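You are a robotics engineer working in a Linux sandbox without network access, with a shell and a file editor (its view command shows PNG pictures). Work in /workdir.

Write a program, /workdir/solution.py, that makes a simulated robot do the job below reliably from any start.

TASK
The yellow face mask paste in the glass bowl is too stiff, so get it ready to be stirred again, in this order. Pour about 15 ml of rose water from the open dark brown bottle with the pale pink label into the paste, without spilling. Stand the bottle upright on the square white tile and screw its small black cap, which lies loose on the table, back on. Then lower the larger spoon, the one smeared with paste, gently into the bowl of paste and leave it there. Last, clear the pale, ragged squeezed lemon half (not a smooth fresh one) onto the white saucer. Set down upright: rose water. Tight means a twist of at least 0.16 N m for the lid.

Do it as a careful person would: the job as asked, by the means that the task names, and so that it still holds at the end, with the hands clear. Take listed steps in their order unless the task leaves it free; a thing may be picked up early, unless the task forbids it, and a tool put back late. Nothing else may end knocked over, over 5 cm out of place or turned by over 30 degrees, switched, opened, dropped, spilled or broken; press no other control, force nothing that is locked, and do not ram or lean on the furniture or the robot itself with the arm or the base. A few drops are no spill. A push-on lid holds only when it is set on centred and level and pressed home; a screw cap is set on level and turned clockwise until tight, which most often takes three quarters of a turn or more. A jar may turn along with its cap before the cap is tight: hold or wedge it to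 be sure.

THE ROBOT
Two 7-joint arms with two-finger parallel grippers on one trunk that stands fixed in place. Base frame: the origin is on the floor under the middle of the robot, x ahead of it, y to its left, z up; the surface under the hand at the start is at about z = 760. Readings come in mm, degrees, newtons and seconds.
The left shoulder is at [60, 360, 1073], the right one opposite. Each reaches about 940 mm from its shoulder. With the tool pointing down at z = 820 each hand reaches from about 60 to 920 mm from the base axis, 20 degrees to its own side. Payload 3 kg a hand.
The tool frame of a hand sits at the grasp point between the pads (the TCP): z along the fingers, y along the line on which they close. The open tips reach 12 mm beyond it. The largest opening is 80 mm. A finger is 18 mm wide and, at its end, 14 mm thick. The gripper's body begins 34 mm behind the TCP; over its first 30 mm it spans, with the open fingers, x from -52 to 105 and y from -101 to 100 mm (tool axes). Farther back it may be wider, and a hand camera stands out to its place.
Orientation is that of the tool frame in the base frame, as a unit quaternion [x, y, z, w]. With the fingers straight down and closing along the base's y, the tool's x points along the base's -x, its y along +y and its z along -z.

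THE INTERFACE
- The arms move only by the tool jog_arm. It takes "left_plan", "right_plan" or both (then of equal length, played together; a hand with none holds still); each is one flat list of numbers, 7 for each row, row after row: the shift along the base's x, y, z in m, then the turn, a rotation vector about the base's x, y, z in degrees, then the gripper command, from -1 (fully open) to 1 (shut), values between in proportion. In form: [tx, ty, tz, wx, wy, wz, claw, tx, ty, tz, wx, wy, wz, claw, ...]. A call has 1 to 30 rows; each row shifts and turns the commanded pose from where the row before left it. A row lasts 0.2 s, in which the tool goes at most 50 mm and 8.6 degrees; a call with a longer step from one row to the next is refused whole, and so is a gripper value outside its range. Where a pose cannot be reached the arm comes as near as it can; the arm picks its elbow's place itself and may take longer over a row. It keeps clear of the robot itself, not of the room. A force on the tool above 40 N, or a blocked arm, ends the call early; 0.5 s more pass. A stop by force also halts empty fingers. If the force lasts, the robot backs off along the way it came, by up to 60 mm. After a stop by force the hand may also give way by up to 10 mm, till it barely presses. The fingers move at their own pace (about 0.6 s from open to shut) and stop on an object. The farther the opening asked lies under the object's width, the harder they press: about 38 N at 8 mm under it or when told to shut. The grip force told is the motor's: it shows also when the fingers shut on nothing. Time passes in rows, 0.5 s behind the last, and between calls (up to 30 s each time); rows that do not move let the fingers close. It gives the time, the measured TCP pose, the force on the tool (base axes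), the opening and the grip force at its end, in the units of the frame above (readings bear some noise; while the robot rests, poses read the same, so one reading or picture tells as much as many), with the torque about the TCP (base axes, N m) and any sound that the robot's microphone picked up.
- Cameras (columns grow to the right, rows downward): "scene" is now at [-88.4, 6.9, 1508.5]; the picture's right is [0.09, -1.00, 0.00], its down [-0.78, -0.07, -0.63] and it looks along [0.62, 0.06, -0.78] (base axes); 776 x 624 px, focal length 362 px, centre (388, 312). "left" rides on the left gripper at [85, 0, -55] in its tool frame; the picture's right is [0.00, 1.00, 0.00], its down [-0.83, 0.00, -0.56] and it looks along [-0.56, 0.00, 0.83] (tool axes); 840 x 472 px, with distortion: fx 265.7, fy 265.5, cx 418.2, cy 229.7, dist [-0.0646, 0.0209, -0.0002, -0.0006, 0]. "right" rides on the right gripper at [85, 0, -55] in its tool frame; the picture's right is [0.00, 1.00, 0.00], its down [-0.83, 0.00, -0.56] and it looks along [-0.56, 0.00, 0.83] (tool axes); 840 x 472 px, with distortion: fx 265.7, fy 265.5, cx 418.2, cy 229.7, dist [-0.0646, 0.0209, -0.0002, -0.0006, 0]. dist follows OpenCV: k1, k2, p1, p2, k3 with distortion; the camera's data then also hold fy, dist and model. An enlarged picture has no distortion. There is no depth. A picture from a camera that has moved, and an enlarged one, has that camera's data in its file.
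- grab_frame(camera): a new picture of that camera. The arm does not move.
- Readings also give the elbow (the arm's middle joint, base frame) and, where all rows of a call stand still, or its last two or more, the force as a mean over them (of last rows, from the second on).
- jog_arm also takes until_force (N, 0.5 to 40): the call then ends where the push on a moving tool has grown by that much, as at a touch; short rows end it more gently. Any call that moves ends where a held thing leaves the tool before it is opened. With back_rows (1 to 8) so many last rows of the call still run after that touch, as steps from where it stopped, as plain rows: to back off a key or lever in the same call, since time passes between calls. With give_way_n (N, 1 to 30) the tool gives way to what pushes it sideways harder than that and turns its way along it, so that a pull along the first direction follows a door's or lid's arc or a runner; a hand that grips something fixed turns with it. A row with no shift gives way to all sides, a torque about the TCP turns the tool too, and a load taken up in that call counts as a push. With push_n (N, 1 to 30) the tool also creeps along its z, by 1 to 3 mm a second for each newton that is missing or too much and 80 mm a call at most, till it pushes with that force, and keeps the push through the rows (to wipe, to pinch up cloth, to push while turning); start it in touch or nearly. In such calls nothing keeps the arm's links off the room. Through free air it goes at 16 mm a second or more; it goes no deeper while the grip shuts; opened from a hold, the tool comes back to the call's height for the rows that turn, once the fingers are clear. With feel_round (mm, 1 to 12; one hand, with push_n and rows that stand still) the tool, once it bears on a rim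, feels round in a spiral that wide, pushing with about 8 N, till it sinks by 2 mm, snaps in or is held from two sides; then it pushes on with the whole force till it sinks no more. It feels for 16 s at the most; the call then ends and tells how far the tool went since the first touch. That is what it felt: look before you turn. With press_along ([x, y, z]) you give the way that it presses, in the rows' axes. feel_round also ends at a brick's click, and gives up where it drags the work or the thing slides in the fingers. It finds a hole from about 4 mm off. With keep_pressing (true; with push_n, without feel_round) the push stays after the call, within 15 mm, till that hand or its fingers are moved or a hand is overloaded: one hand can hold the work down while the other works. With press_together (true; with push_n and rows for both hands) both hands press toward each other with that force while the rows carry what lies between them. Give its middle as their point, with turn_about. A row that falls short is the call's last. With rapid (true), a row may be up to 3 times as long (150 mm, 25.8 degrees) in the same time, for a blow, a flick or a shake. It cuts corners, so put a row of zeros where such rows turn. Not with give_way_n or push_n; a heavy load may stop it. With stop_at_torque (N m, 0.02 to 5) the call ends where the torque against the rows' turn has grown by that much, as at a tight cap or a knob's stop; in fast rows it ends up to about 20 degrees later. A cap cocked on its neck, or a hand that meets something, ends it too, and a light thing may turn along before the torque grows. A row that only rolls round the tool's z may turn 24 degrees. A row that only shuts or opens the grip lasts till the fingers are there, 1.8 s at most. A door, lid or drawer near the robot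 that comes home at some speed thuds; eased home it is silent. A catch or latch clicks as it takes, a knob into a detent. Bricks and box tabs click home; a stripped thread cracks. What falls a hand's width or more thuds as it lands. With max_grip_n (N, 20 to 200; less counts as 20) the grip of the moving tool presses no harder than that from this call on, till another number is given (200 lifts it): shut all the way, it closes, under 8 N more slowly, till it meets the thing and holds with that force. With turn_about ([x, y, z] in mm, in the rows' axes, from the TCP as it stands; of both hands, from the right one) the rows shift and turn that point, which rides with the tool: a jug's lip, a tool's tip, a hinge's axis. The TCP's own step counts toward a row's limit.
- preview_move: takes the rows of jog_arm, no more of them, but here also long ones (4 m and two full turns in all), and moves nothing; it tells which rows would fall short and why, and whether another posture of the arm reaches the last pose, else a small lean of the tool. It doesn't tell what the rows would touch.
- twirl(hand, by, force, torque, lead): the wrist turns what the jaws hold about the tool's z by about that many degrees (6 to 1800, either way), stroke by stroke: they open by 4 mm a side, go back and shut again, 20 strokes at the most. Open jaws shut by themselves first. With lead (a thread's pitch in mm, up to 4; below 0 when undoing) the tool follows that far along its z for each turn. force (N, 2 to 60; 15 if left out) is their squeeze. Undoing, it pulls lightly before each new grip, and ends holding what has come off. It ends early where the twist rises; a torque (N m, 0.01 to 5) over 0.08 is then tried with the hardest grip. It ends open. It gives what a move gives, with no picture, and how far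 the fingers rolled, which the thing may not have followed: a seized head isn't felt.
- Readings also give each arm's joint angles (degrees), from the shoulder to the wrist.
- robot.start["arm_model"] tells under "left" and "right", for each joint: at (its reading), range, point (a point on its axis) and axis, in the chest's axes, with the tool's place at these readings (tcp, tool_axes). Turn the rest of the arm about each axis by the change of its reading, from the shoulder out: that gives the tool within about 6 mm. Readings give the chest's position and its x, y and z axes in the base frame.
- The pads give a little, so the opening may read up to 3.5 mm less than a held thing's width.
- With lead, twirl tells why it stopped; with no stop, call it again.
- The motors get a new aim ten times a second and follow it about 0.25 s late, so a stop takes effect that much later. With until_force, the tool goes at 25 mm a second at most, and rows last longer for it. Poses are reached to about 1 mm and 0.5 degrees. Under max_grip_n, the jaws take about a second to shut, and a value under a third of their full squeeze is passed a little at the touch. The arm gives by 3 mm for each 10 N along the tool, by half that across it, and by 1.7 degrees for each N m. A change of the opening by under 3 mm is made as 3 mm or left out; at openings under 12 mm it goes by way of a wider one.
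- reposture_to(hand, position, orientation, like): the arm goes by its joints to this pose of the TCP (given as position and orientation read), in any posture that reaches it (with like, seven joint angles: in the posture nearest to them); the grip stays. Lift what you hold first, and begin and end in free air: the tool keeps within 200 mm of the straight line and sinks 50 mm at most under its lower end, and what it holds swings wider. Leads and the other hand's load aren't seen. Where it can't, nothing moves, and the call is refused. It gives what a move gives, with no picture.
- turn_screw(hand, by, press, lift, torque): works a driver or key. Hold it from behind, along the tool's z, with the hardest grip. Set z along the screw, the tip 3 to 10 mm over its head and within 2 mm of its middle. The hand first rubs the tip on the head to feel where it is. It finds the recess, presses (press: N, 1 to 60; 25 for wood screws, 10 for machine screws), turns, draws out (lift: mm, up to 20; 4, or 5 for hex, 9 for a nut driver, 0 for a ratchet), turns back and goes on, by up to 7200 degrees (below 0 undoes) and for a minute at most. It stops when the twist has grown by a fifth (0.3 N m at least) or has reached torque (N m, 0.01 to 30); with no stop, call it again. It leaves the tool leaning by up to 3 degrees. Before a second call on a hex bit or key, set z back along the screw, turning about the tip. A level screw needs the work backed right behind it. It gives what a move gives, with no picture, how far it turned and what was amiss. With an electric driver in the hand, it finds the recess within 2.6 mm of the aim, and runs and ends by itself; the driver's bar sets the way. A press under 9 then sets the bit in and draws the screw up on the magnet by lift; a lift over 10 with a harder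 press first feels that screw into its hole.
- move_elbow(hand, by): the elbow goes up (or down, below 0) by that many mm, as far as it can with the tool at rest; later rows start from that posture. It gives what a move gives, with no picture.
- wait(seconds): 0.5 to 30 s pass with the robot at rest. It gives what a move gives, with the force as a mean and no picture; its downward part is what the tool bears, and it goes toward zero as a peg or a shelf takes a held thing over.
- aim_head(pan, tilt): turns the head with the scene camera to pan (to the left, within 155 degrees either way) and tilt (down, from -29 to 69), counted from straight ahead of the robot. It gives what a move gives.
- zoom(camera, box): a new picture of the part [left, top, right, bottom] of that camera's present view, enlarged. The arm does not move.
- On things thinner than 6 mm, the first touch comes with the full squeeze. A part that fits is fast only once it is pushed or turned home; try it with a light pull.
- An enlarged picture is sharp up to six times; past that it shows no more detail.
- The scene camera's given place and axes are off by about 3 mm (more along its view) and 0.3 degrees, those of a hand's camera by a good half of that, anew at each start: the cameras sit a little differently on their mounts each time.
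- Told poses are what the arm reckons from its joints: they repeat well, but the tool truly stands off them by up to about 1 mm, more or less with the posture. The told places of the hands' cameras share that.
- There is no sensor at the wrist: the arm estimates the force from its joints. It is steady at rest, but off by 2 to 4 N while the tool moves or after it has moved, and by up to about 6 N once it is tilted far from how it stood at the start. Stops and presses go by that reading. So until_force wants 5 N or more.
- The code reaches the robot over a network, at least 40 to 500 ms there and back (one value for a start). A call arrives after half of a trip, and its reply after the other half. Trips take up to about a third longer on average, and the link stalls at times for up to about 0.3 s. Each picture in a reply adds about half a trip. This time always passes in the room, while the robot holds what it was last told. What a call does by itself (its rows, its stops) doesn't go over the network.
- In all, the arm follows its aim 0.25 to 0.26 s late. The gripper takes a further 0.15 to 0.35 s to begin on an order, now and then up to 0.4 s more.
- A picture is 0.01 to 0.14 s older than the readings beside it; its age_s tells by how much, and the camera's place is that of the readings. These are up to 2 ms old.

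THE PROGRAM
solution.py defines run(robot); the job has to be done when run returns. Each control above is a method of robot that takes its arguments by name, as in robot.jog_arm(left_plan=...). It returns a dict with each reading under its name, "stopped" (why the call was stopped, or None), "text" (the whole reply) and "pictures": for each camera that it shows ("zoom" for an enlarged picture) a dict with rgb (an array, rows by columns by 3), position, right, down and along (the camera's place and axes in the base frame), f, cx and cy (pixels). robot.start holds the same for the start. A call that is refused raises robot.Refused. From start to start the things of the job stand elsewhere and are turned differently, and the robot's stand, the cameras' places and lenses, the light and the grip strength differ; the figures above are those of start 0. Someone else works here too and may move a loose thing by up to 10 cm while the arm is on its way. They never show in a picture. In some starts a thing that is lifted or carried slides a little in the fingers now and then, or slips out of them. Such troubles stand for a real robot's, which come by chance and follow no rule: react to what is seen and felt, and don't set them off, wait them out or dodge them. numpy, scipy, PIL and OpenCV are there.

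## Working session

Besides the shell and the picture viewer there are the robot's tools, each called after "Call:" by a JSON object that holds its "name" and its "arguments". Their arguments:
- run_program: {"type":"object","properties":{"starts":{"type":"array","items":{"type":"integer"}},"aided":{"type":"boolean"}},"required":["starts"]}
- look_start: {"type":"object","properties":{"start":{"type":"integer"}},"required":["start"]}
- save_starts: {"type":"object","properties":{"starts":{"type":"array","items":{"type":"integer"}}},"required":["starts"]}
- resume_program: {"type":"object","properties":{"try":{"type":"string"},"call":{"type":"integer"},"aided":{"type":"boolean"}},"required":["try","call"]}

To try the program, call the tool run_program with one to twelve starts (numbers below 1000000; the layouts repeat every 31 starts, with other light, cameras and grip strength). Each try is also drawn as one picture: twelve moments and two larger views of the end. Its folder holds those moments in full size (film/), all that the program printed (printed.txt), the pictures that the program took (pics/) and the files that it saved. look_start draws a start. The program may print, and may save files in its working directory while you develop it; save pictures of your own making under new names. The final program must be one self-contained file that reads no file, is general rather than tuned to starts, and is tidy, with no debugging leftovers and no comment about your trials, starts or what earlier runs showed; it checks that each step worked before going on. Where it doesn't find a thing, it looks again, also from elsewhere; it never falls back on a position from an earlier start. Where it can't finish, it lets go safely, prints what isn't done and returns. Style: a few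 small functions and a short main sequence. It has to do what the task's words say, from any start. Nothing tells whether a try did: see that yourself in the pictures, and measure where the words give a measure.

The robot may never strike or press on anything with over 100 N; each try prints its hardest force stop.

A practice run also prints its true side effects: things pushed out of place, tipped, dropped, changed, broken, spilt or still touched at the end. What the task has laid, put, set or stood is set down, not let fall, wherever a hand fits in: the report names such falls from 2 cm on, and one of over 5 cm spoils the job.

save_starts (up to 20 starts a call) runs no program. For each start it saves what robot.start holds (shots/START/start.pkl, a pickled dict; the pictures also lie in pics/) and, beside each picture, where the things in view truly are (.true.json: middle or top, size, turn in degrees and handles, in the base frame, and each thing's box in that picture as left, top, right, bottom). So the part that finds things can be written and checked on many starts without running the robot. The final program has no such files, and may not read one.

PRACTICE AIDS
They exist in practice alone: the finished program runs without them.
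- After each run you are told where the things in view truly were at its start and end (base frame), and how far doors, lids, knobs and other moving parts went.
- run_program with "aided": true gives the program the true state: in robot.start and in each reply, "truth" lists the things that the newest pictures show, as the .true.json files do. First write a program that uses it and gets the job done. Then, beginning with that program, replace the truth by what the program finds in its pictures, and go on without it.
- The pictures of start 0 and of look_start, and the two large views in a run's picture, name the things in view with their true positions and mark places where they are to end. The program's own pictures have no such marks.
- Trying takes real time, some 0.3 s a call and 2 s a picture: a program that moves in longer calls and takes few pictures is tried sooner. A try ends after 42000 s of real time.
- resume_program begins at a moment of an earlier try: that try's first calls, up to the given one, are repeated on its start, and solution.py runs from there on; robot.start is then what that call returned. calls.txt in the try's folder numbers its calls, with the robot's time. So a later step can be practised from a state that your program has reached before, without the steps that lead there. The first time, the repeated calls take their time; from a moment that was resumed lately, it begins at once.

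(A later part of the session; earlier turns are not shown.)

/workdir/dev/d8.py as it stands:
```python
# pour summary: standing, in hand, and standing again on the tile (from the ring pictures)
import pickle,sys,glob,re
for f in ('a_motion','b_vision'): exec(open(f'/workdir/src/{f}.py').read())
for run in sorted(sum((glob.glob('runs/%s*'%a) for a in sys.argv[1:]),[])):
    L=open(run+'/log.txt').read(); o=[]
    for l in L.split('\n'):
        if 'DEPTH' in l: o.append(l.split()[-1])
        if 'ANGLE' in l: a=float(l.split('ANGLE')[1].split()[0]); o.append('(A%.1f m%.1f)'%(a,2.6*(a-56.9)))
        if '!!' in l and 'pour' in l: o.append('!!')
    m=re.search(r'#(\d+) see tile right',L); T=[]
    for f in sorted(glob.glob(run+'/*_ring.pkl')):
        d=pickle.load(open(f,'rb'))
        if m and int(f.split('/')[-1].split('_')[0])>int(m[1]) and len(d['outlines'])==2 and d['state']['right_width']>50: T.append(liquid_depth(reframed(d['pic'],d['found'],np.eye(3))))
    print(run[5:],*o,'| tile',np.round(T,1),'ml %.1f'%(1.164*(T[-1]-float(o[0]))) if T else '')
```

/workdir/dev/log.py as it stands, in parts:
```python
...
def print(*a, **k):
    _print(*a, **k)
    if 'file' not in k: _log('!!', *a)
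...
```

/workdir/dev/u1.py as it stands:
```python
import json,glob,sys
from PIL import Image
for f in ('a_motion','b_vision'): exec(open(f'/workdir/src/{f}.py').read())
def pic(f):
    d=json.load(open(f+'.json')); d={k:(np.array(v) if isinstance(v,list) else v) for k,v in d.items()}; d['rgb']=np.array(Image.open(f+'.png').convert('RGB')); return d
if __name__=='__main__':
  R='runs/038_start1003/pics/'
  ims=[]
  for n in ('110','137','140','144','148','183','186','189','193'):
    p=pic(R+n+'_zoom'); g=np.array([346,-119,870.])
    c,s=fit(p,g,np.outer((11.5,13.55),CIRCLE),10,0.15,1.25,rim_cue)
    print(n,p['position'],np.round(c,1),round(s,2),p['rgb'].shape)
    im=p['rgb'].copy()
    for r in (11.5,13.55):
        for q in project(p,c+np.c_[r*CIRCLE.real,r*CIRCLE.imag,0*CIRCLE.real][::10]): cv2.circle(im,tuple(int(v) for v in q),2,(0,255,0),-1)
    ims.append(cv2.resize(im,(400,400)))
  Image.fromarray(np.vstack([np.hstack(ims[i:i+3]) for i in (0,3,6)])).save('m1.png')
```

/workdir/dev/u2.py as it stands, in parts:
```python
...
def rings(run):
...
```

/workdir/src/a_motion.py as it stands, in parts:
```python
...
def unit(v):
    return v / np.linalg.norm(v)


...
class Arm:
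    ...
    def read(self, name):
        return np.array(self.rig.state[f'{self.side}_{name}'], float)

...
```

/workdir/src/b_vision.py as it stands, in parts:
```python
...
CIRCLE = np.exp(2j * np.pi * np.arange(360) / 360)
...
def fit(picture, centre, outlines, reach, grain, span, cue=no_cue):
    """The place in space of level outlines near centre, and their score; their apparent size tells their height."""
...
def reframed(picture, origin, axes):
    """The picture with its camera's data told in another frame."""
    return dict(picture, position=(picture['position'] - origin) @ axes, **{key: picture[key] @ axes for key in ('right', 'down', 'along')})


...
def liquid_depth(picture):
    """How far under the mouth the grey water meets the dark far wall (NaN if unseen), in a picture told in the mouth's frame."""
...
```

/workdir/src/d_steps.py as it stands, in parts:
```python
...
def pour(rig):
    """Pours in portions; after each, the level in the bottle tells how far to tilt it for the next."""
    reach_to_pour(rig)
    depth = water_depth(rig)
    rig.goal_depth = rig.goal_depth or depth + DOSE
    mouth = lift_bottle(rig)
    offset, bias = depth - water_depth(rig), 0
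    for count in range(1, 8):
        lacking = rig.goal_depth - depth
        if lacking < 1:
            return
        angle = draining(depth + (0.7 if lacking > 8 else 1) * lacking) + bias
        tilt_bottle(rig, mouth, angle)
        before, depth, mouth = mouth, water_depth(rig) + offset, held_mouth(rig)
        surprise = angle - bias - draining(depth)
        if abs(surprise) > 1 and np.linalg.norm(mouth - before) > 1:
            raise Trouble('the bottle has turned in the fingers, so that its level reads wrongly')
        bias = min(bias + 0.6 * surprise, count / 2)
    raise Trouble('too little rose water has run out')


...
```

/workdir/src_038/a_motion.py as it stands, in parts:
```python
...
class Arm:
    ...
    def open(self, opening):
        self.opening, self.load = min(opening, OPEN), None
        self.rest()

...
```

```bash
cd /workdir && cat > dev/u9.py <<'E'
exec(open('dev/u2.py').read().split("if __name__=='__main__':\n  D")[0])
cv2.setNumThreads(1)
dr=lambda d:56.9+d/2.6
for run in sorted(sum((glob.glob('runs/%s*'%a) for a in sys.argv[1:]),[])):
    R_=list(rings(run)); f0=R_[1][1]['f']; D=[]; T=[]
    for i,(f,p,g,pos,R) in enumerate(R_):
        if abs(p['f']/f0-1)>0.02: continue
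        n=R_[i+1] if i+1<len(R_) else None
        isd=n and n[1]['f']>1.7*f0 and np.linalg.norm(n[3]-pos)<1
        if not isd and not (867<g[2]<873): continue
        c,s=fit(p,g,np.outer((11.5,13.55),CIRCLE),10,0.15,1.25,rim_cue)
        if not isd: T.append(liquid_depth(reframed(p,c,np.eye(3)))); continue
        if g[2]<873: R0=R; D=[]
        ax=R@R0.T; lean=np.degrees(ax[:,2]@unit(R[:,2]*(1,1,0)))
        D.append((liquid_depth(reframed(n[1],c,ax)),liquid_depth(reframed(n[1],c,np.eye(3))),lean))
    D=np.array(D); d=D[1:,0]+D[0,0]-D[1,0]; goal=d[0]+12.885; bias=0; o=['%.1f'%d[0]]
    for k in range(1,len(d)):
        lack=goal-d[k-1]; a=dr(d[k-1]+(0.7 if lack>8 else 1)*lack)+bias; sur=a-bias-dr(d[k]); 
        o.append('(m%.1f) %.1f[w%.1f l%.1f]'%(2.6*(a-56.9)-d[0],d[k]-d[0],D[k+1,1]-D[1,1],D[k+1,2])); bias=min(bias+0.6*sur,k/2)
    print(run[14:],*o,'| tile %.1f'%(np.median(T)-d[0]),'ml %.1f'%(1.164*(np.median(T)-d[0])),flush=True)
E
(python dev/u9.py 038 > /tmp/a.txt & python dev/u9.py 039 > /tmp/b.txt; wait); cat /tmp/a.txt /tmp/b.txt; python dev/d8.py 036 037
```

```text
1000 45.9 (m9.0) 9.0[w9.7 l0.2] (m12.9) 13.5[w14.8 l0.3] | tile 13.5 ml 15.7
1001 59.9 (m9.0) 10.4[w10.5 l0.0] (m12.1) 11.8[w12.0 l0.1] | tile 10.6 ml 12.3
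1002 50.2 (m9.0) 8.6[w9.3 l0.2] (m13.1) 13.9[w14.5 l0.2] | tile 13.6 ml 15.8
1003 46.7 (m9.0) 10.1[w9.7 l-0.2] (m12.2) 13.0[w13.2 l0.0] | tile 12.5 ml 14.6
1004 48.9 (m9.0) 10.3[w10.3 l-0.0] (m12.1) 13.6[w13.3 l-0.1] | tile 13.5 ml 15.7
1005 55.9 (m9.0) 8.9[w9.7 l0.2] (m13.0) 13.5[w13.0 l-0.1] | tile 13.4 ml 15.6
1006 60.4 (m9.0) 9.0[w9.6 l0.2] (m12.9) 13.0[w13.8 l0.2] | tile 13.0 ml 15.1
1007 58.8 (m9.0) 8.5[w8.8 l0.1] (m13.2) 13.8[w15.0 l0.3] | tile 13.9 ml 16.2
1015 52.8 (m9.0) 9.6[w8.4 l-0.3] (m12.5) 12.6[w13.1 l0.1] | tile 11.9 ml 13.9
1020 58.4 (m9.0) 9.1[w10.3 l0.3] (m12.8) 12.0[w11.4 l-0.1] | tile 13.1 ml 15.2
1008 60.6 (m9.0) 5.4[w6.3 l0.6] (m14.2) 10.3[w11.9 l0.7] (m15.5) 13.9[w14.5 l0.5] | tile 14.6 ml 17.0
1009 52.2 (m9.0) 9.6[w8.8 l-0.2] (m12.5) 12.7[w12.6 l-0.0] | tile 13.5 ml 15.7
1010 61.8 (m9.0) 9.7[w10.3 l0.1] (m12.5) 13.2[w13.3 l0.0] | tile 13.3 ml 15.5
1011 59.4 (m9.0) 9.0[w8.8 l-0.1] (m12.9) 12.7[w11.1 l-0.3] | tile 12.2 ml 14.2
1012 50.7 (m9.0) 10.7[w11.9 l0.3] (m11.9) 14.4[w15.7 l0.3] | tile 14.1 ml 16.4
1013 58.4 (m9.0) 8.6[w10.7 l0.3] (m13.1) 13.3[w15.0 l0.2] | tile 12.8 ml 14.9
1014 47.5 (m9.0) 9.5[w11.5 l0.6] (m12.6) 14.3[w15.1 l0.1] | tile 14.5 ml 16.9
1016 49.6 (m9.0) 10.9[w11.2 l0.2] (m11.8) 12.0[w13.5 l0.4] | tile 11.8 ml 13.7
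1017 60.7 (m9.0) 9.8[w9.2 l-0.1] (m12.4) 10.5[w10.0 l-0.1] (m13.8) 14.5[w14.3 l-0.1] | tile 14.8 ml 17.2
1018 50.4 (m9.0) 9.5[w11.4 l0.5] (m12.6) 11.6[w13.7 l0.6] (m13.4) 11.8[w12.7 l0.2] (m14.0) 15.5[w16.7 l0.3] | tile 15.6 ml 18.2
1019 54.5 (m9.0) 8.1[w8.7 l-0.1] (m13.4) 14.7[w14.7 l-0.4] | tile 15.1 ml 17.6
1021 51.8 (m9.0) 9.4[w10.1 l0.2] (m12.7) 13.0[w16.0 l0.7] | tile 13.7 ml 15.9
036_start140 48.4 48.3 (A79.0 m57.5) 55.2 (A81.0 m62.7) 60.4 | tile [60.3 59.6] ml 13.0
036_start146 61.4 61.5 (A84.0 m70.5) 73.2 | tile [72.2 71.3] ml 11.5
036_start150 47.3 47.3 (A78.6 m56.4) 56.9 (A79.9 m59.8) 60.1 | tile [61.2 60.2] ml 15.0
037_start155 61.6 61.5 (A84.1 m70.7) 70.4 (A85.6 m74.6) 73.1 (A85.9 m75.4) 74.3 | tile [74.4 74.4] ml 14.9
037_start156 58.8 58.6 (A83.0 m67.9) 66.6 (A84.7 m72.3) 71.6 | tile [71.5 71.7] ml 15.0
037_start157 61.7 61.7 (A84.1 m70.7) 70.1 (A85.7 m74.9) 74.7 | tile [74.6 74.9] ml 15.4
037_start158 55.0 54.8 (A81.5 m64.0) 63.2 (A83.2 m68.4) 66.6 (A83.4 m68.9) 68.8 | tile [69.1 69.4] ml 16.8
037_start159 54.4 54.6 (A81.3 m63.4) 64.6 (A82.6 m66.8) 69.4 | tile [69.4 68.2] ml 16.1
037_start160 60.9 60.7 (A83.8 m69.9) 68.9 (A85.5 m74.4) 73.7 | tile [74.2 73.5] ml 14.7
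037_start161 54.9 54.8 (A81.5 m64.0) 63.6 (A83.0 m67.9) 66.9 | tile [67.  67.7] ml 14.9
037_start162 61.4 61.4 (A84.0 m70.5) 71.4 (A85.2 m73.6) 74.8 | tile [74.9 75.3] ml 16.2
```

```bash
cd /workdir && python - <<'E'
from PIL import Image
R='runs/039_start1013/pics/'
W=Image.new('RGB',(1500,846))
for i,n in enumerate(('241_right','244_right','280_right','283_right','318_right','322_right','357_right','361_right','367_right')):
    W.paste(Image.open(R+n+'.png').crop((150,60,690,364)).resize((500,282)),(i%3*500,i//3*282))
W.save('m1.png')
E
```

```text
(no output)
```

View /workdir/m1.png

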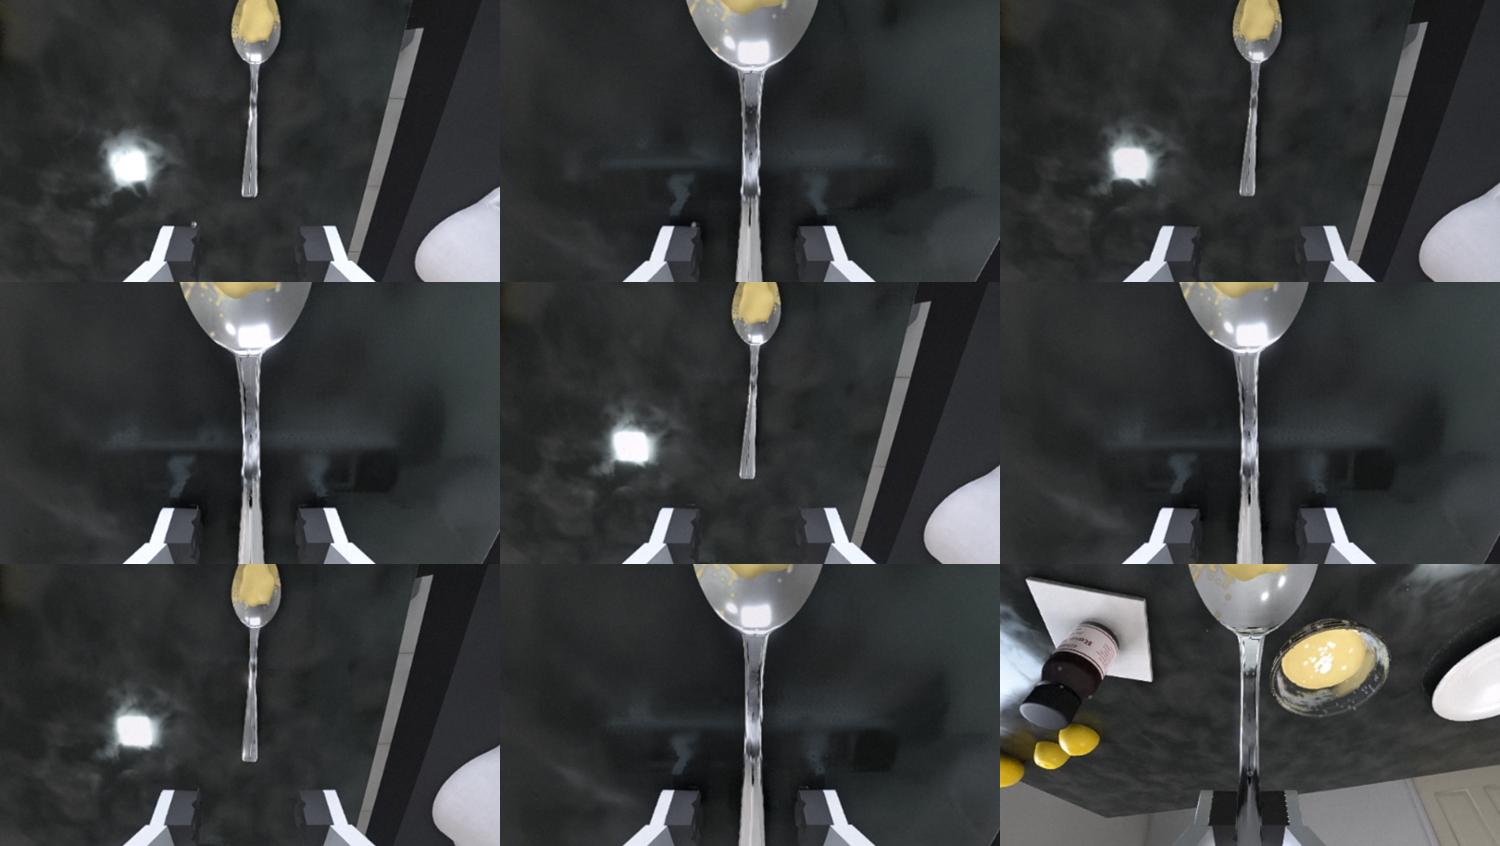

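```bash
cd /workdir && sed -i 's/        if lacking < 1:/        if lacking < 1.5:/' src/d_steps.py && ./build.sh && python dev/unused.py && diff -r src src_039; rm -rf src_040; cp -r src src_040
```

```text
1301 solution.py
longest line 140 over 140: 0 longest function 22
[]
diff -r src/d_steps.py src_039/d_steps.py
206c206
<         if lacking < 1.5:
---
>         if lacking < 1:
```

Call:
{"name": "run_program", "arguments": {"starts": [1022,1023,1024,1025,1026,1027,1028,1029,1030,1032,1034,1049]}}

```text
start 1022: the program ran to its end; ended at 501 s after 265 calls; force stops 0; side effects: none; picture: runs/040_start1022/film.png
truly, at the start (base frame, mm): rose water bottle middle [537.0, -218.0, 811.0], turned 164.0 degrees; glass mixing bowl middle [706.0, -135.0, 784.0], turned -159.0 degrees; white test tile middle [396.0, -185.0, 763.0], turned -117.0 degrees; dessert spoon middle [412.0, 135.0, 767.0], turned 84.0 degrees; squeezed lemon half middle [618.0, 75.0, 775.0]; saucer middle [728.0, 234.0, 770.0], turned -53.0 degrees; fresh lemon half middle [785.0, -405.0, 774.0]; teaspoon middle [485.0, -485.0, 767.0], turned 98.0 degrees; lid middle [355.0, -505.0, 841.0], turned 110.0 degrees; lemon juicer middle [610.0, -600.0, 797.0], turned 120.0 degrees; fresh lemon half middle [806.0, -495.0, 773.0]; lid middle [440.0, -40.0, 770.0], turned 90.0 degrees; lid middle [475.0, -635.0, 829.0], turned 130.0 degrees; cornflour tub middle [355.0, -505.0, 801.0], turned 110.0 degrees; empty glass bowl middle [625.0, 425.0, 784.0], turned 90.0 degrees; turmeric jar middle [475.0, -635.0, 796.0], turned 130.0 degrees
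truly, at the end (base frame, mm): rose water bottle middle [391.0, -182.0, 818.0], turned 155.0 degrees; glass mixing bowl middle [706.0, -135.0, 784.0], turned -159.0 degrees; white test tile middle [396.0, -185.0, 763.0], turned -117.0 degrees; dessert spoon middle [669.0, -104.0, 802.0], turned -39.0 degrees; squeezed lemon half middle [725.0, 234.0, 779.0]; saucer middle [728.0, 234.0, 770.0], turned -53.0 degrees; lid middle [355.0, -505.0, 841.0], turned 110.0 degrees; dial middle [465.0, 435.0, 808.0], turned to 0.0 degrees (shut 0.0, open 355.0); lid middle [360.0, -625.0, 852.0], turned 125.0 degrees; cornflour tub middle [355.0, -505.0, 801.0], turned 110.0 degrees; kitchen timer middle [465.0, 435.0, 777.0], turned 70.0 degrees; lid middle [475.0, -635.0, 829.0], turned 130.0 degrees; lid middle [391.0, -182.0, 863.0], turned 152.0 degrees; teaspoon middle [485.0, -485.0, 767.0], turned 98.0 degrees; lid middle [615.0, 550.0, 842.0], turned 90.0 degrees; honey jar middle [360.0, -625.0, 808.0], turned 125.0 degrees
truly, parts that move: dial turns from 0 (shut) to 355 (open) degrees: 0 at the start, 0 to 0 on the way, 0 at the end; kitchen scale tare button slides from 0 (shut) to 2 (open) mm: -0 at the start, -0 to -0 on the way, -0 at the end
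Done.

start 1023: the program ran to its end; ended at 480 s after 264 calls; force stops 0; side effects: none; picture: runs/040_start1023/film.png
truly, at the start (base frame, mm): rose water bottle middle [430.0, -94.0, 811.0], turned 88.0 degrees; glass mixing bowl middle [782.0, -180.0, 784.0], turned 173.0 degrees; white test tile middle [605.0, -195.0, 763.0], turned -4.0 degrees; dessert spoon middle [550.0, 265.0, 767.0], turned -158.0 degrees; squeezed lemon half middle [618.0, 75.0, 775.0]; saucer middle [738.0, 216.0, 770.0], turned -84.0 degrees; lid middle [440.0, -40.0, 770.0], turned 90.0 degrees; lid middle [355.0, -505.0, 841.0], turned 110.0 degrees; teaspoon middle [485.0, -485.0, 767.0], turned 98.0 degrees; dial middle [465.0, 435.0, 808.0], turned to 0.0 degrees (shut 0.0, open 355.0); cornflour tub middle [355.0, -505.0, 801.0], turned 110.0 degrees; kitchen timer middle [465.0, 435.0, 777.0], turned 70.0 degrees; empty glass bowl middle [625.0, 425.0, 784.0], turned 90.0 degrees
truly, at the end (base frame, mm): rose water bottle middle [605.0, -192.0, 818.0], turned 79.0 degrees; glass mixing bowl middle [782.0, -180.0, 784.0], turned 173.0 degrees; white test tile middle [605.0, -195.0, 763.0], turned -4.0 degrees; dessert spoon middle [792.0, -132.0, 803.0], turned -100.0 degrees; squeezed lemon half middle [741.0, 213.0, 779.0]; saucer middle [739.0, 216.0, 770.0], turned -84.0 degrees; lid middle [355.0, -505.0, 841.0], turned 110.0 degrees; dial middle [465.0, 435.0, 808.0], turned to 0.0 degrees (shut 0.0, open 355.0); lid middle [360.0, -625.0, 852.0], turned 125.0 degrees; cornflour tub middle [355.0, -505.0, 801.0], turned 110.0 degrees; kitchen timer middle [465.0, 435.0, 777.0], turned 70.0 degrees; lid middle [475.0, -635.0,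 829.0], turned 130.0 degrees; teaspoon middle [485.0, -485.0, 767.0], turned 98.0 degrees; lid middle [615.0, 550.0, 842.0], turned 90.0 degrees; honey jar middle [360.0, -625.0, 808.0], turned 125.0 degrees; kitchen scale middle [415.0, 585.0, 769.0], turned 90.0 degrees
truly, parts that move: dial turns from 0 (shut) to 355 (open) degrees: 0 at the start, 0 to 0 on the way, 0 at the end; kitchen scale tare button slides from 0 (shut) to 2 (open) mm: -0 at the start, -0 to -0 on the way, -0 at the end
Done.

start 1024: the program ran to its end; ended at 485 s after 270 calls; force stops 0; side effects: none; picture: runs/040_start1024/film.png
truly, at the start (base frame, mm): rose water bottle middle [594.0, -227.0, 811.0], turned 132.0 degrees; glass mixing bowl middle [820.0, -79.0, 784.0], turned 73.0 degrees; white test tile middle [508.0, -89.0, 763.0], turned 178.0 degrees; dessert spoon middle [591.0, 180.0, 767.0], turned 167.0 degrees; squeezed lemon half middle [568.0, 25.0, 775.0]; saucer middle [826.0, 137.0, 770.0], turned 96.0 degrees; fresh lemon half middle [735.0, -455.0, 774.0]; empty glass bowl middle [575.0, 375.0, 784.0], turned 90.0 degrees; teaspoon middle [435.0, -535.0, 767.0], turned 98.0 degrees; dial middle [415.0, 385.0, 808.0], turned to 0.0 degrees (shut 0.0, open 355.0); lid middle [305.0, -555.0, 841.0], turned 110.0 degrees
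truly, at the end (base frame, mm): rose water bottle middle [508.0, -90.0, 818.0], turned 133.0 degrees; glass mixing bowl middle [820.0, -79.0, 784.0], turned 73.0 degrees; white test tile middle [508.0, -89.0, 763.0], turned 178.0 degrees; dessert spoon middle [864.0, -102.0, 803.0], turned 151.0 degrees; squeezed lemon half middle [826.0, 138.0, 779.0]; saucer middle [825.0, 135.0, 770.0], turned 96.0 degrees; lid middle [305.0, -555.0, 841.0], turned 110.0 degrees; dial middle [415.0, 385.0, 808.0], turned to 0.0 degrees (shut 0.0, open 355.0); lid middle [565.0, 500.0, 842.0], turned 90.0 degrees; kitchen timer middle [415.0, 385.0, 777.0], turned 70.0 degrees; cornflour tub middle [305.0, -555.0, 801.0], turned 110.0 degrees; kitchen scale middle [365.0, 535.0, 769.0], turned 90.0 degrees; teaspoon middle [435.0, -535.0, 767.0], turned 98.0 degrees; lid middle [310.0, -675.0, 852.0], turned 125.0 degrees; small glass jar middle [565.0, 500.0, 803.0], turned 90.0 degrees; kitchen scale tare button middle [451.0, 590.0, 779.0], slid to -0.0 (shut 0.0, open 2.0)
truly, parts that move: dial turns from 0 (shut) to 355 (open) degrees: 0 at the start, 0 to 0 on the way, 0 at the end; kitchen scale tare button slides from 0 (shut) to 2 (open) mm: -0 at the start, -0 to -0 on the way, -0 at the end
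Done.

start 1025: the program ran to its end; ended at 1046 s after 723 calls; force stops 0; side effects: none; picture: runs/040_start1025/film.png
truly, at the start (base frame, mm): rose water bottle middle [569.0, -248.0, 811.0], turned 38.0 degrees; glass mixing bowl middle [816.0, -71.0, 784.0], turned 4.0 degrees; white test tile middle [512.0, -106.0, 763.0], turned 52.0 degrees; dessert spoon middle [371.0, 127.0, 767.0], turned -82.0 degrees; squeezed lemon half middle [568.0, 25.0, 775.0]; saucer middle [776.0, 176.0, 770.0], turned -129.0 degrees; lid middle [390.0, -90.0, 770.0], turned 90.0 degrees; fresh lemon half middle [735.0, -455.0, 774.0]; empty glass bowl middle [575.0, 375.0, 784.0], turned 90.0 degrees; dial middle [415.0, 385.0, 808.0], turned to 0.0 degrees (shut 0.0, open 355.0); teaspoon middle [435.0, -535.0, 767.0], turned 98.0 degrees; kitchen timer middle [415.0, 385.0, 777.0], turned 70.0 degrees; lid middle [565.0, 500.0, 842.0], turned 90.0 degrees
truly, at the end (base frame, mm): rose water bottle middle [511.0, -104.0, 818.0], turned 15.0 degrees; glass mixing bowl middle [816.0, -71.0, 784.0], turned 4.0 degrees; white test tile middle [512.0, -106.0, 763.0], turned 52.0 degrees; dessert spoon middle [371.0, 127.0, 767.0], turned -82.0 degrees; squeezed lemon half middle [568.0, 25.0, 775.0]; saucer middle [776.0, 176.0, 770.0], turned -129.0 degrees; lid middle [305.0, -555.0, 841.0], turned 110.0 degrees; dial middle [415.0, 385.0, 808.0], turned to 0.0 degrees (shut 0.0, open 355.0); lid middle [565.0, 500.0, 842.0], turned 90.0 degrees; kitchen timer middle [415.0, 385.0, 777.0], turned 70.0 degrees; cornflour tub middle [305.0, -555.0, 801.0], turned 110.0 degrees; teaspoon middle [435.0, -535.0, 767.0], turned 98.0 degrees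; kitchen scale middle [365.0, 535.0, 769.0], turned 90.0 degrees; lid middle [310.0, -675.0, 852.0], turned 125.0 degrees; small glass jar middle [565.0, 500.0, 803.0], turned 90.0 degrees; kitchen scale tare button middle [451.0, 590.0, 779.0], slid to -0.0 (shut 0.0, open 2.0)
truly, parts that move: dial turns from 0 (shut) to 355 (open) degrees: 0 at the start, 0 to 0 on the way, 0 at the end; kitchen scale tare button slides from 0 (shut) to 2 (open) mm: -0 at the start, -0 to -0 on the way, -0 at the end
Trying to pour the rose water: the bottle does not sit right in the fingers
Trying to pour the rose water: the top of the bottle is not where it should be
Trying to screw the cap on: the left hand fell short of its aim
Trying to screw the cap on: the cap is nowhere to be seen
Trying to screw the cap on: the cap is nowhere to be seen
Trying to screw the cap on: the cap does not lie with its opening down
Trying to screw the cap on: the cap is no longer to be seen where it was
Trying to screw the cap on: the cap does not lie with its opening down
Trying to screw the cap on: the cap is no longer to be seen where it was
Trying to screw the cap on: the cap does not lie with its opening down
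Not done: screw the cap on; lay the spoon in the bowl; clear the lemon onto the saucer

start 1026: the program ran to its end; ended at 438 s after 268 calls; force stops 0; side effects: none; picture: runs/040_start1026/film.png
truly, at the start (base frame, mm): rose water bottle middle [373.0, -97.0, 811.0], turned -30.0 degrees; glass mixing bowl middle [771.0, -71.0, 784.0], turned -132.0 degrees; white test tile middle [519.0, -190.0, 763.0], turned 81.0 degrees; dessert spoon middle [396.0, 273.0, 767.0], turned -35.0 degrees; squeezed lemon half middle [568.0, 125.0, 775.0]; saucer middle [765.0, 193.0, 770.0], turned -170.0 degrees; teaspoon middle [435.0, -435.0, 767.0], turned 98.0 degrees; lid middle [390.0, 10.0, 770.0], turned 90.0 degrees; lid middle [305.0, -455.0, 841.0], turned 110.0 degrees; fresh lemon half middle [735.0, -355.0, 774.0]; cornflour tub middle [305.0, -455.0, 801.0], turned 110.0 degrees; empty glass bowl middle [575.0, 475.0, 784.0], turned 90.0 degrees
truly, at the end (base frame, mm): rose water bottle middle [518.0, -189.0, 818.0], turned -25.0 degrees; glass mixing bowl middle [771.0, -71.0, 784.0], turned -132.0 degrees; white test tile middle [519.0, -190.0, 763.0], turned 81.0 degrees; dessert spoon middle [747.0, -28.0, 803.0], turned -60.0 degrees; squeezed lemon half middle [768.0, 192.0, 779.0]; saucer middle [765.0, 193.0, 770.0], turned -170.0 degrees; lid middle [305.0, -455.0, 841.0], turned 110.0 degrees; lid middle [310.0, -575.0, 852.0], turned 125.0 degrees; dial middle [415.0, 485.0, 808.0], turned to 0.0 degrees (shut 0.0, open 355.0); lid middle [425.0, -585.0, 829.0], turned 130.0 degrees; cornflour tub middle [305.0, -455.0, 801.0], turned 110.0 degrees; kitchen timer middle [415.0, 485.0, 777.0], turned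 70.0 degrees; teaspoon middle [435.0, -435.0, 767.0], turned 98.0 degrees; lid middle [565.0, 600.0, 842.0], turned 90.0 degrees; honey jar middle [310.0, -575.0, 808.0], turned 125.0 degrees; turmeric jar middle [425.0, -585.0, 796.0], turned 130.0 degrees
truly, parts that move: dial turns from 0 (shut) to 355 (open) degrees: 0 at the start, 0 to 0 on the way, 0 at the end; kitchen scale tare button slides from 0 (shut) to 2 (open) mm: -0 at the start, -0 to -0 on the way, -0 at the end
Done.

start 1027: the program ran to its end; ended at 449 s after 272 calls; force stops 0; side effects: none; picture: runs/040_start1027/film.png
truly, at the start (base frame, mm): rose water bottle middle [730.0, -258.0, 811.0], turned -19.0 degrees; glass mixing bowl middle [792.0, -62.0, 784.0], turned -26.0 degrees; white test tile middle [569.0, -188.0, 763.0], turned -46.0 degrees; dessert spoon middle [511.0, 309.0, 767.0], turned -128.0 degrees; squeezed lemon half middle [718.0, 126.0, 775.0]; saucer middle [949.0, 341.0, 770.0], turned 124.0 degrees; lid middle [540.0, 10.0, 770.0], turned 90.0 degrees; lid middle [455.0, -455.0, 841.0], turned 110.0 degrees; dial middle [565.0, 485.0, 808.0], turned to 0.0 degrees (shut 0.0, open 355.0); kitchen timer middle [565.0, 485.0, 777.0], turned 70.0 degrees; teaspoon middle [585.0, -435.0, 767.0], turned 98.0 degrees; cornflour tub middle [455.0, -455.0, 801.0], turned 110.0 degrees
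truly, at the end (base frame, mm): rose water bottle middle [573.0, -189.0, 818.0], turned -26.0 degrees; glass mixing bowl middle [792.0, -62.0, 784.0], turned -26.0 degrees; white test tile middle [569.0, -188.0, 763.0], turned -46.0 degrees; dessert spoon middle [744.0, -71.0, 803.0], turned 11.0 degrees; squeezed lemon half middle [934.0, 338.0, 779.0]; saucer middle [948.0, 340.0, 770.0], turned 124.0 degrees; lid middle [455.0, -455.0, 841.0], turned 110.0 degrees; lid middle [460.0, -575.0, 852.0], turned 125.0 degrees; cornflour tub middle [455.0, -455.0, 801.0], turned 110.0 degrees; honey jar middle [460.0, -575.0, 808.0], turned 125.0 degrees; dial middle [565.0, 485.0, 808.0], turned to 0.0 degrees (shut 0.0, open 355.0); lid middle [575.0, -585.0, 829.0], turned 130.0 degrees; kitchen timer middle [565.0, 485.0, 777.0], turned 70.0 degrees; lid middle [573.0, -189.0, 863.0], turned 163.0 degrees; teaspoon middle [585.0, -435.0, 767.0], turned 98.0 degrees; turmeric jar middle [575.0, -585.0, 796.0], turned 130.0 degrees
truly, parts that move: dial turns from 0 (shut) to 355 (open) degrees: 0 at the start, 0 to 0 on the way, 0 at the end; kitchen scale tare button slides from 0 (shut) to 2 (open) mm: -0 at the start, -0 to -0 on the way, -0 at the end
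Done.

start 1028: the program ran to its end; ended at 576 s after 388 calls; force stops 0; side effects: none; picture: runs/040_start1028/film.png
truly, at the start (base frame, mm): rose water bottle middle [651.0, -141.0, 811.0], turned -13.0 degrees; glass mixing bowl middle [822.0, -11.0, 784.0], turned 32.0 degrees; white test tile middle [342.0, -227.0, 763.0], turned 172.0 degrees; dessert spoon middle [511.0, 320.0, 767.0], turned 159.0 degrees; squeezed lemon half middle [568.0, 125.0, 775.0]; saucer middle [823.0, 281.0, 770.0], turned -54.0 degrees; empty glass bowl middle [575.0, 475.0, 784.0], turned 90.0 degrees; teaspoon middle [435.0, -435.0, 767.0], turned 98.0 degrees; dial middle [415.0, 485.0, 808.0], turned to 0.0 degrees (shut 0.0, open 355.0); lid middle [305.0, -455.0, 841.0], turned 110.0 degrees; lid middle [390.0, 10.0, 770.0], turned 90.0 degrees; lid middle [565.0, 600.0, 842.0], turned 90.0 degrees
truly, at the end (base frame, mm): rose water bottle middle [345.0, -227.0, 818.0], turned -86.0 degrees; glass mixing bowl middle [822.0, -11.0, 784.0], turned 32.0 degrees; white test tile middle [342.0, -227.0, 763.0], turned 172.0 degrees; dessert spoon middle [774.0, -21.0, 803.0], turned 10.0 degrees; squeezed lemon half middle [825.0, 277.0, 779.0]; saucer middle [823.0, 281.0, 770.0], turned -55.0 degrees; lid middle [305.0, -455.0, 841.0], turned 110.0 degrees; lid middle [310.0, -575.0, 852.0], turned 125.0 degrees; dial middle [415.0, 485.0, 808.0], turned to 0.0 degrees (shut 0.0, open 355.0); lid middle [425.0, -585.0, 829.0], turned 130.0 degrees; lid middle [345.0, -227.0, 863.0], turned -157.0 degrees; cornflour tub middle [305.0, -455.0, 801.0], turned 110.0 degrees; kitchen timer middle [415.0, 485.0, 777.0], turned 70.0 degrees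; teaspoon middle [435.0, -435.0, 767.0], turned 98.0 degrees; honey jar middle [310.0, -575.0, 808.0], turned 125.0 degrees; lid middle [565.0, 600.0, 842.0], turned 90.0 degrees
truly, parts that move: dial turns from 0 (shut) to 355 (open) degrees: 0 at the start, 0 to 0 on the way, 0 at the end; kitchen scale tare button slides from 0 (shut) to 2 (open) mm: -0 at the start, -0 to -0 on the way, -0 at the end
Trying to screw the cap on: the left arm has stopped in row 10 (left hand): the held thing left the tool; the commanded pose is now the measured one
Trying to screw the cap on: the cap does not lie with its opening down
Done.

start 1029: the program ran to its end; ended at 410 s after 273 calls; force stops 0; side effects: none; picture: runs/040_start1029/film.png
truly, at the start (base frame, mm): rose water bottle middle [541.0, -176.0, 811.0], turned -89.0 degrees; glass mixing bowl middle [678.0, -199.0, 784.0], turned -128.0 degrees; white test tile middle [382.0, -220.0, 763.0], turned 179.0 degrees; dessert spoon middle [335.0, 196.0, 767.0], turned 97.0 degrees; squeezed lemon half middle [568.0, 25.0, 775.0]; saucer middle [768.0, 143.0, 770.0], turned -43.0 degrees; lid middle [390.0, -90.0, 770.0], turned 90.0 degrees; fresh lemon half middle [735.0, -455.0, 774.0]; teaspoon middle [435.0, -535.0, 767.0], turned 98.0 degrees; lid middle [305.0, -555.0, 841.0], turned 110.0 degrees; dial middle [415.0, 385.0, 808.0], turned to 0.0 degrees (shut 0.0, open 355.0); lemon juicer middle [560.0, -650.0, 797.0], turned 120.0 degrees; fresh lemon half middle [756.0, -545.0, 773.0]; kitchen timer middle [415.0, 385.0, 777.0], turned 70.0 degrees; lid middle [425.0, -685.0, 829.0], turned 130.0 degrees; cornflour tub middle [305.0, -555.0, 801.0], turned 110.0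 degrees
truly, at the end (base frame, mm): rose water bottle middle [381.0, -220.0, 818.0], turned -145.0 degrees; glass mixing bowl middle [678.0, -199.0, 784.0], turned -128.0 degrees; white test tile middle [382.0, -220.0, 763.0], turned 179.0 degrees; dessert spoon middle [630.0, -208.0, 803.0], turned 11.0 degrees; squeezed lemon half middle [764.0, 144.0, 779.0]; saucer middle [768.0, 143.0, 770.0], turned -43.0 degrees; lid middle [305.0, -555.0, 841.0], turned 110.0 degrees; dial middle [415.0, 385.0, 808.0], turned to 0.0 degrees (shut 0.0, open 355.0); lid middle [565.0, 500.0, 842.0], turned 90.0 degrees; lid middle [381.0, -220.0, 863.0], turned 159.0 degrees; kitchen timer middle [415.0, 385.0, 777.0], turned 70.0 degrees; cornflour tub middle [305.0, -555.0, 801.0], turned 110.0 degrees; teaspoon middle [435.0, -535.0, 767.0], turned 98.0 degrees; kitchen scale middle [365.0, 535.0, 769.0], turned 90.0 degrees; lid middle [310.0, -675.0, 852.0], turned 125.0 degrees; small glass jar middle [565.0, 500.0, 803.0], turned 90.0 degrees
truly, parts that move: dial turns from 0 (shut) to 355 (open) degrees: 0 at the start, 0 to 0 on the way, 0 at the end; kitchen scale tare button slides from 0 (shut) to 2 (open) mm: -0 at the start, -0 to -0 on the way, -0 at the end
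Done.

start 1030: the program ran to its end; ended at 539 s after 278 calls; force stops 0; side effects: none; picture: runs/040_start1030/film.png
truly, at the start (base frame, mm): rose water bottle middle [657.0, -112.0, 811.0], turned -153.0 degrees; glass mixing bowl middle [861.0, -74.0, 784.0], turned 164.0 degrees; white test tile middle [616.0, -224.0, 763.0], turned 169.0 degrees; dessert spoon middle [534.0, 107.0, 767.0], turned 149.0 degrees; squeezed lemon half middle [718.0, 75.0, 775.0]; saucer middle [878.0, 250.0, 770.0], turned 118.0 degrees; lid middle [455.0, -505.0, 841.0], turned 110.0 degrees; lid middle [540.0, -40.0, 770.0], turned 90.0 degrees; dial middle [565.0, 435.0, 808.0], turned to 0.0 degrees (shut 0.0, open 355.0); teaspoon middle [585.0, -485.0, 767.0], turned 98.0 degrees; cornflour tub middle [455.0, -505.0, 801.0], turned 110.0 degrees
truly, at the end (base frame, mm): rose water bottle middle [614.0, -226.0, 818.0], turned -135.0 degrees; glass mixing bowl middle [861.0, -74.0, 784.0], turned 164.0 degrees; white test tile middle [616.0, -224.0, 763.0], turned 169.0 degrees; dessert spoon middle [819.0, -98.0, 803.0], turned 29.0 degrees; squeezed lemon half middle [867.0, 249.0, 779.0]; saucer middle [878.0, 250.0, 770.0], turned 118.0 degrees; lid middle [455.0, -505.0, 841.0], turned 110.0 degrees; lid middle [460.0, -625.0, 852.0], turned 125.0 degrees; cornflour tub middle [455.0, -505.0, 801.0], turned 110.0 degrees; dial middle [565.0, 435.0, 808.0], turned to 0.0 degrees (shut 0.0, open 355.0); honey jar middle [460.0, -625.0, 808.0], turned 125.0 degrees; kitchen timer middle [565.0, 435.0, 777.0], turned 70.0 degrees; lid middle [575.0, -635.0, 829.0], turned 130.0 degrees; lid middle [614.0, -226.0, 863.0], turned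 146.0 degrees; kitchen scale middle [515.0, 585.0, 769.0], turned 90.0 degrees; teaspoon middle [585.0, -485.0, 767.0], turned 98.0 degrees
truly, parts that move: dial turns from 0 (shut) to 355 (open) degrees: 0 at the start, 0 to 0 on the way, 0 at the end; kitchen scale tare button slides from 0 (shut) to 2 (open) mm: -0 at the start, -0 to -0 on the way, -0 at the end
Done.

start 1032: the program ran to its end; ended at 500 s after 296 calls; force stops 0; side effects: none; picture: runs/040_start1032/film.png
truly, at the start (base frame, mm): rose water bottle middle [557.0, -31.0, 811.0], turned -62.0 degrees; glass mixing bowl middle [852.0, -106.0, 784.0], turned -126.0 degrees; white test tile middle [475.0, -225.0, 763.0], turned 71.0 degrees; dessert spoon middle [433.0, 155.0, 767.0], turned -142.0 degrees; squeezed lemon half middle [618.0, 75.0, 775.0]; saucer middle [668.0, 268.0, 770.0], turned -10.0 degrees; fresh lemon half middle [785.0, -405.0, 774.0]; teaspoon middle [485.0, -485.0, 767.0], turned 98.0 degrees; empty glass bowl middle [625.0, 425.0, 784.0], turned 90.0 degrees; fresh lemon half middle [805.0, -495.0, 773.0]; dial middle [465.0, 435.0, 808.0], turned to 0.0 degrees (shut 0.0, open 355.0); lid middle [355.0, -505.0, 841.0], turned 110.0 degrees; lid middle [440.0, -40.0, 770.0], turned 90.0 degrees
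truly, at the end (base frame, mm): rose water bottle middle [475.0, -223.0, 818.0], turned -67.0 degrees; glass mixing bowl middle [852.0, -106.0, 784.0], turned -126.0 degrees; white test tile middle [475.0, -225.0, 763.0], turned 71.0 degrees; dessert spoon middle [901.0, -111.0, 803.0], turned 170.0 degrees; squeezed lemon half middle [671.0, 266.0, 779.0]; saucer middle [670.0, 267.0, 770.0], turned -10.0 degrees; lid middle [355.0, -505.0, 841.0], turned 110.0 degrees; dial middle [465.0, 435.0, 808.0], turned to 0.0 degrees (shut 0.0, open 355.0); lid middle [360.0, -625.0, 852.0], turned 125.0 degrees; cornflour tub middle [355.0, -505.0, 801.0], turned 110.0 degrees; lid middle [475.0, -223.0, 863.0], turned 157.0 degrees; kitchen timer middle [465.0, 435.0, 777.0], turned 70.0 degrees; lid middle [475.0, -635.0, 829.0], turned 130.0 degrees; teaspoon middle [485.0, -485.0, 767.0], turned 98.0 degrees; lid middle [615.0, 550.0, 842.0], turned 90.0 degrees; honey jar middle [360.0, -625.0, 808.0], turned 125.0 degrees
truly, parts that move: dial turns from 0 (shut) to 355 (open) degrees: 0 at the start, 0 to 0 on the way, 0 at the end; kitchen scale tare button slides from 0 (shut) to 2 (open) mm: -0 at the start, -0 to -0 on the way, -0 at the end
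Trying to lay the spoon in the bowl: the spoon seems to have been moved
Done.

start 1034: the program ran to its end; ended at 507 s after 275 calls; force stops 0; side effects: none; picture: runs/040_start1034/film.png
truly, at the start (base frame, mm): rose water bottle middle [374.0, -246.0, 811.0], turned -125.0 degrees; glass mixing bowl middle [758.0, -163.0, 784.0], turned -123.0 degrees; white test tile middle [343.0, -118.0, 763.0], turned 6.0 degrees; dessert spoon middle [474.0, 294.0, 767.0], turned -171.0 degrees; squeezed lemon half middle [568.0, 125.0, 775.0]; saucer middle [771.0, 237.0, 770.0], turned 98.0 degrees; lid middle [305.0, -455.0, 841.0], turned 110.0 degrees; teaspoon middle [435.0, -435.0, 767.0], turned 98.0 degrees; lid middle [390.0, 10.0, 770.0], turned 90.0 degrees; cornflour tub middle [305.0, -455.0, 801.0], turned 110.0 degrees; fresh lemon half middle [735.0, -355.0, 774.0]; lid middle [425.0, -585.0, 829.0], turned 130.0 degrees; lid middle [310.0, -575.0, 852.0], turned 125.0 degrees; lemon juicer middle [560.0, -550.0, 797.0], turned 120.0 degrees; empty glass bowl middle [575.0, 475.0, 784.0], turned 90.0 degrees
truly, at the end (base frame, mm): rose water bottle middle [344.0, -118.0, 818.0], turned -76.0 degrees; glass mixing bowl middle [758.0, -163.0, 784.0], turned -123.0 degrees; white test tile middle [343.0, -118.0, 763.0], turned 6.0 degrees; dessert spoon middle [709.0, -156.0, 803.0], turned -10.0 degrees; squeezed lemon half middle [773.0, 235.0, 779.0]; saucer middle [772.0, 237.0, 770.0], turned 98.0 degrees; lid middle [305.0, -455.0, 841.0], turned 110.0 degrees; lid middle [310.0, -575.0, 852.0], turned 125.0 degrees; dial middle [415.0, 485.0, 808.0], turned to 0.0 degrees (shut 0.0, open 355.0); lid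 middle [425.0, -585.0, 829.0], turned 130.0 degrees; cornflour tub middle [305.0, -455.0, 801.0], turned 110.0 degrees; kitchen timer middle [415.0, 485.0, 777.0], turned 70.0 degrees; teaspoon middle [435.0, -435.0, 767.0], turned 98.0 degrees; lid middle [565.0, 600.0, 842.0], turned 90.0 degrees; honey jar middle [310.0, -575.0, 808.0], turned 125.0 degrees; turmeric jar middle [425.0, -585.0, 796.0], turned 130.0 degrees
truly, parts that move: dial turns from 0 (shut) to 355 (open) degrees: 0 at the start, 0 to 0 on the way, 0 at the end; kitchen scale tare button slides from 0 (shut) to 2 (open) mm: -0 at the start, -0 to -0 on the way, -0 at the end
Done.

start 1049: the program ran to its end; ended at 252 s after 190 calls; force stops 0; side effects: none; picture: runs/040_start1049/film.png
truly, at the start (base frame, mm): rose water bottle middle [638.0, -123.0, 811.0], turned -58.0 degrees; glass mixing bowl middle [852.0, 36.0, 784.0], turned -81.0 degrees; white test tile middle [540.0, -251.0, 763.0], turned 130.0 degrees; dessert spoon middle [470.0, 289.0, 767.0], turned -75.0 degrees; squeezed lemon half middle [668.0, 125.0, 775.0]; saucer middle [923.0, 356.0, 770.0], turned -59.0 degrees; lid middle [405.0, -455.0, 841.0], turned 110.0 degrees; teaspoon middle [535.0, -435.0, 767.0], turned 98.0 degrees; dial middle [515.0, 485.0, 808.0], turned to 0.0 degrees (shut 0.0, open 355.0); empty glass bowl middle [675.0, 475.0, 784.0], turned 90.0 degrees; cornflour tub middle [405.0, -455.0, 801.0], turned 110.0 degrees; kitchen timer middle [515.0, 485.0, 777.0], turned 70.0 degrees; lid middle [525.0, -585.0, 829.0], turned 130.0 degrees; fresh lemon half middle [835.0, -355.0, 774.0]; lid middle [665.0, 600.0, 842.0], turned 90.0 degrees; lemon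 juicer middle [660.0, -550.0, 797.0], turned 120.0 degrees
truly, at the end (base frame, mm): rose water bottle middle [638.0, -123.0, 811.0], turned -58.0 degrees; glass mixing bowl middle [852.0, 36.0, 784.0], turned -81.0 degrees; white test tile middle [540.0, -251.0, 763.0], turned 130.0 degrees; dessert spoon middle [470.0, 289.0, 767.0], turned -75.0 degrees; squeezed lemon half middle [668.0, 125.0, 775.0]; saucer middle [923.0, 356.0, 770.0], turned -59.0 degrees; lid middle [405.0, -455.0, 841.0], turned 110.0 degrees; lid middle [410.0, -575.0, 852.0], turned 125.0 degrees; cornflour tub middle [405.0, -455.0, 801.0], turned 110.0 degrees; dial middle [515.0, 485.0, 808.0], turned to 0.0 degrees (shut 0.0, open 355.0); lid middle [525.0, -585.0, 829.0], turned 130.0 degrees; honey jar middle [410.0, -575.0, 808.0], turned 125.0 degrees; kitchen timer middle [515.0, 485.0, 777.0], turned 70.0 degrees; teaspoon middle [535.0, -435.0, 767.0], turned 98.0 degrees; turmeric jar middle [525.0, -585.0, 796.0], turned 130.0 degrees; kitchen scale middle [465.0, 635.0, 769.0], turned 90.0 degrees
truly, parts that move: dial turns from 0 (shut) to 355 (open) degrees: 0 at the start, 0 to 0 on the way, 0 at the end
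Trying to pour the rose water: there is no free way for the hand
Trying to pour the rose water: there is no free way for the hand
Trying to pour the rose water: there is no free way for the hand
Trying to pour the rose water: there is no free way for the hand
Trying to pour the rose water: there is no free way for the hand
Trying to pour the rose water: there is no free way for the hand
Trying to pour the rose water: there is no free way for the hand
Trying to pour the rose water: there is no free way for the hand
Not done: pour the rose water; stand the bottle on the tile; screw the cap on; lay the spoon in the bowl; clear the lemon onto the saucer
```

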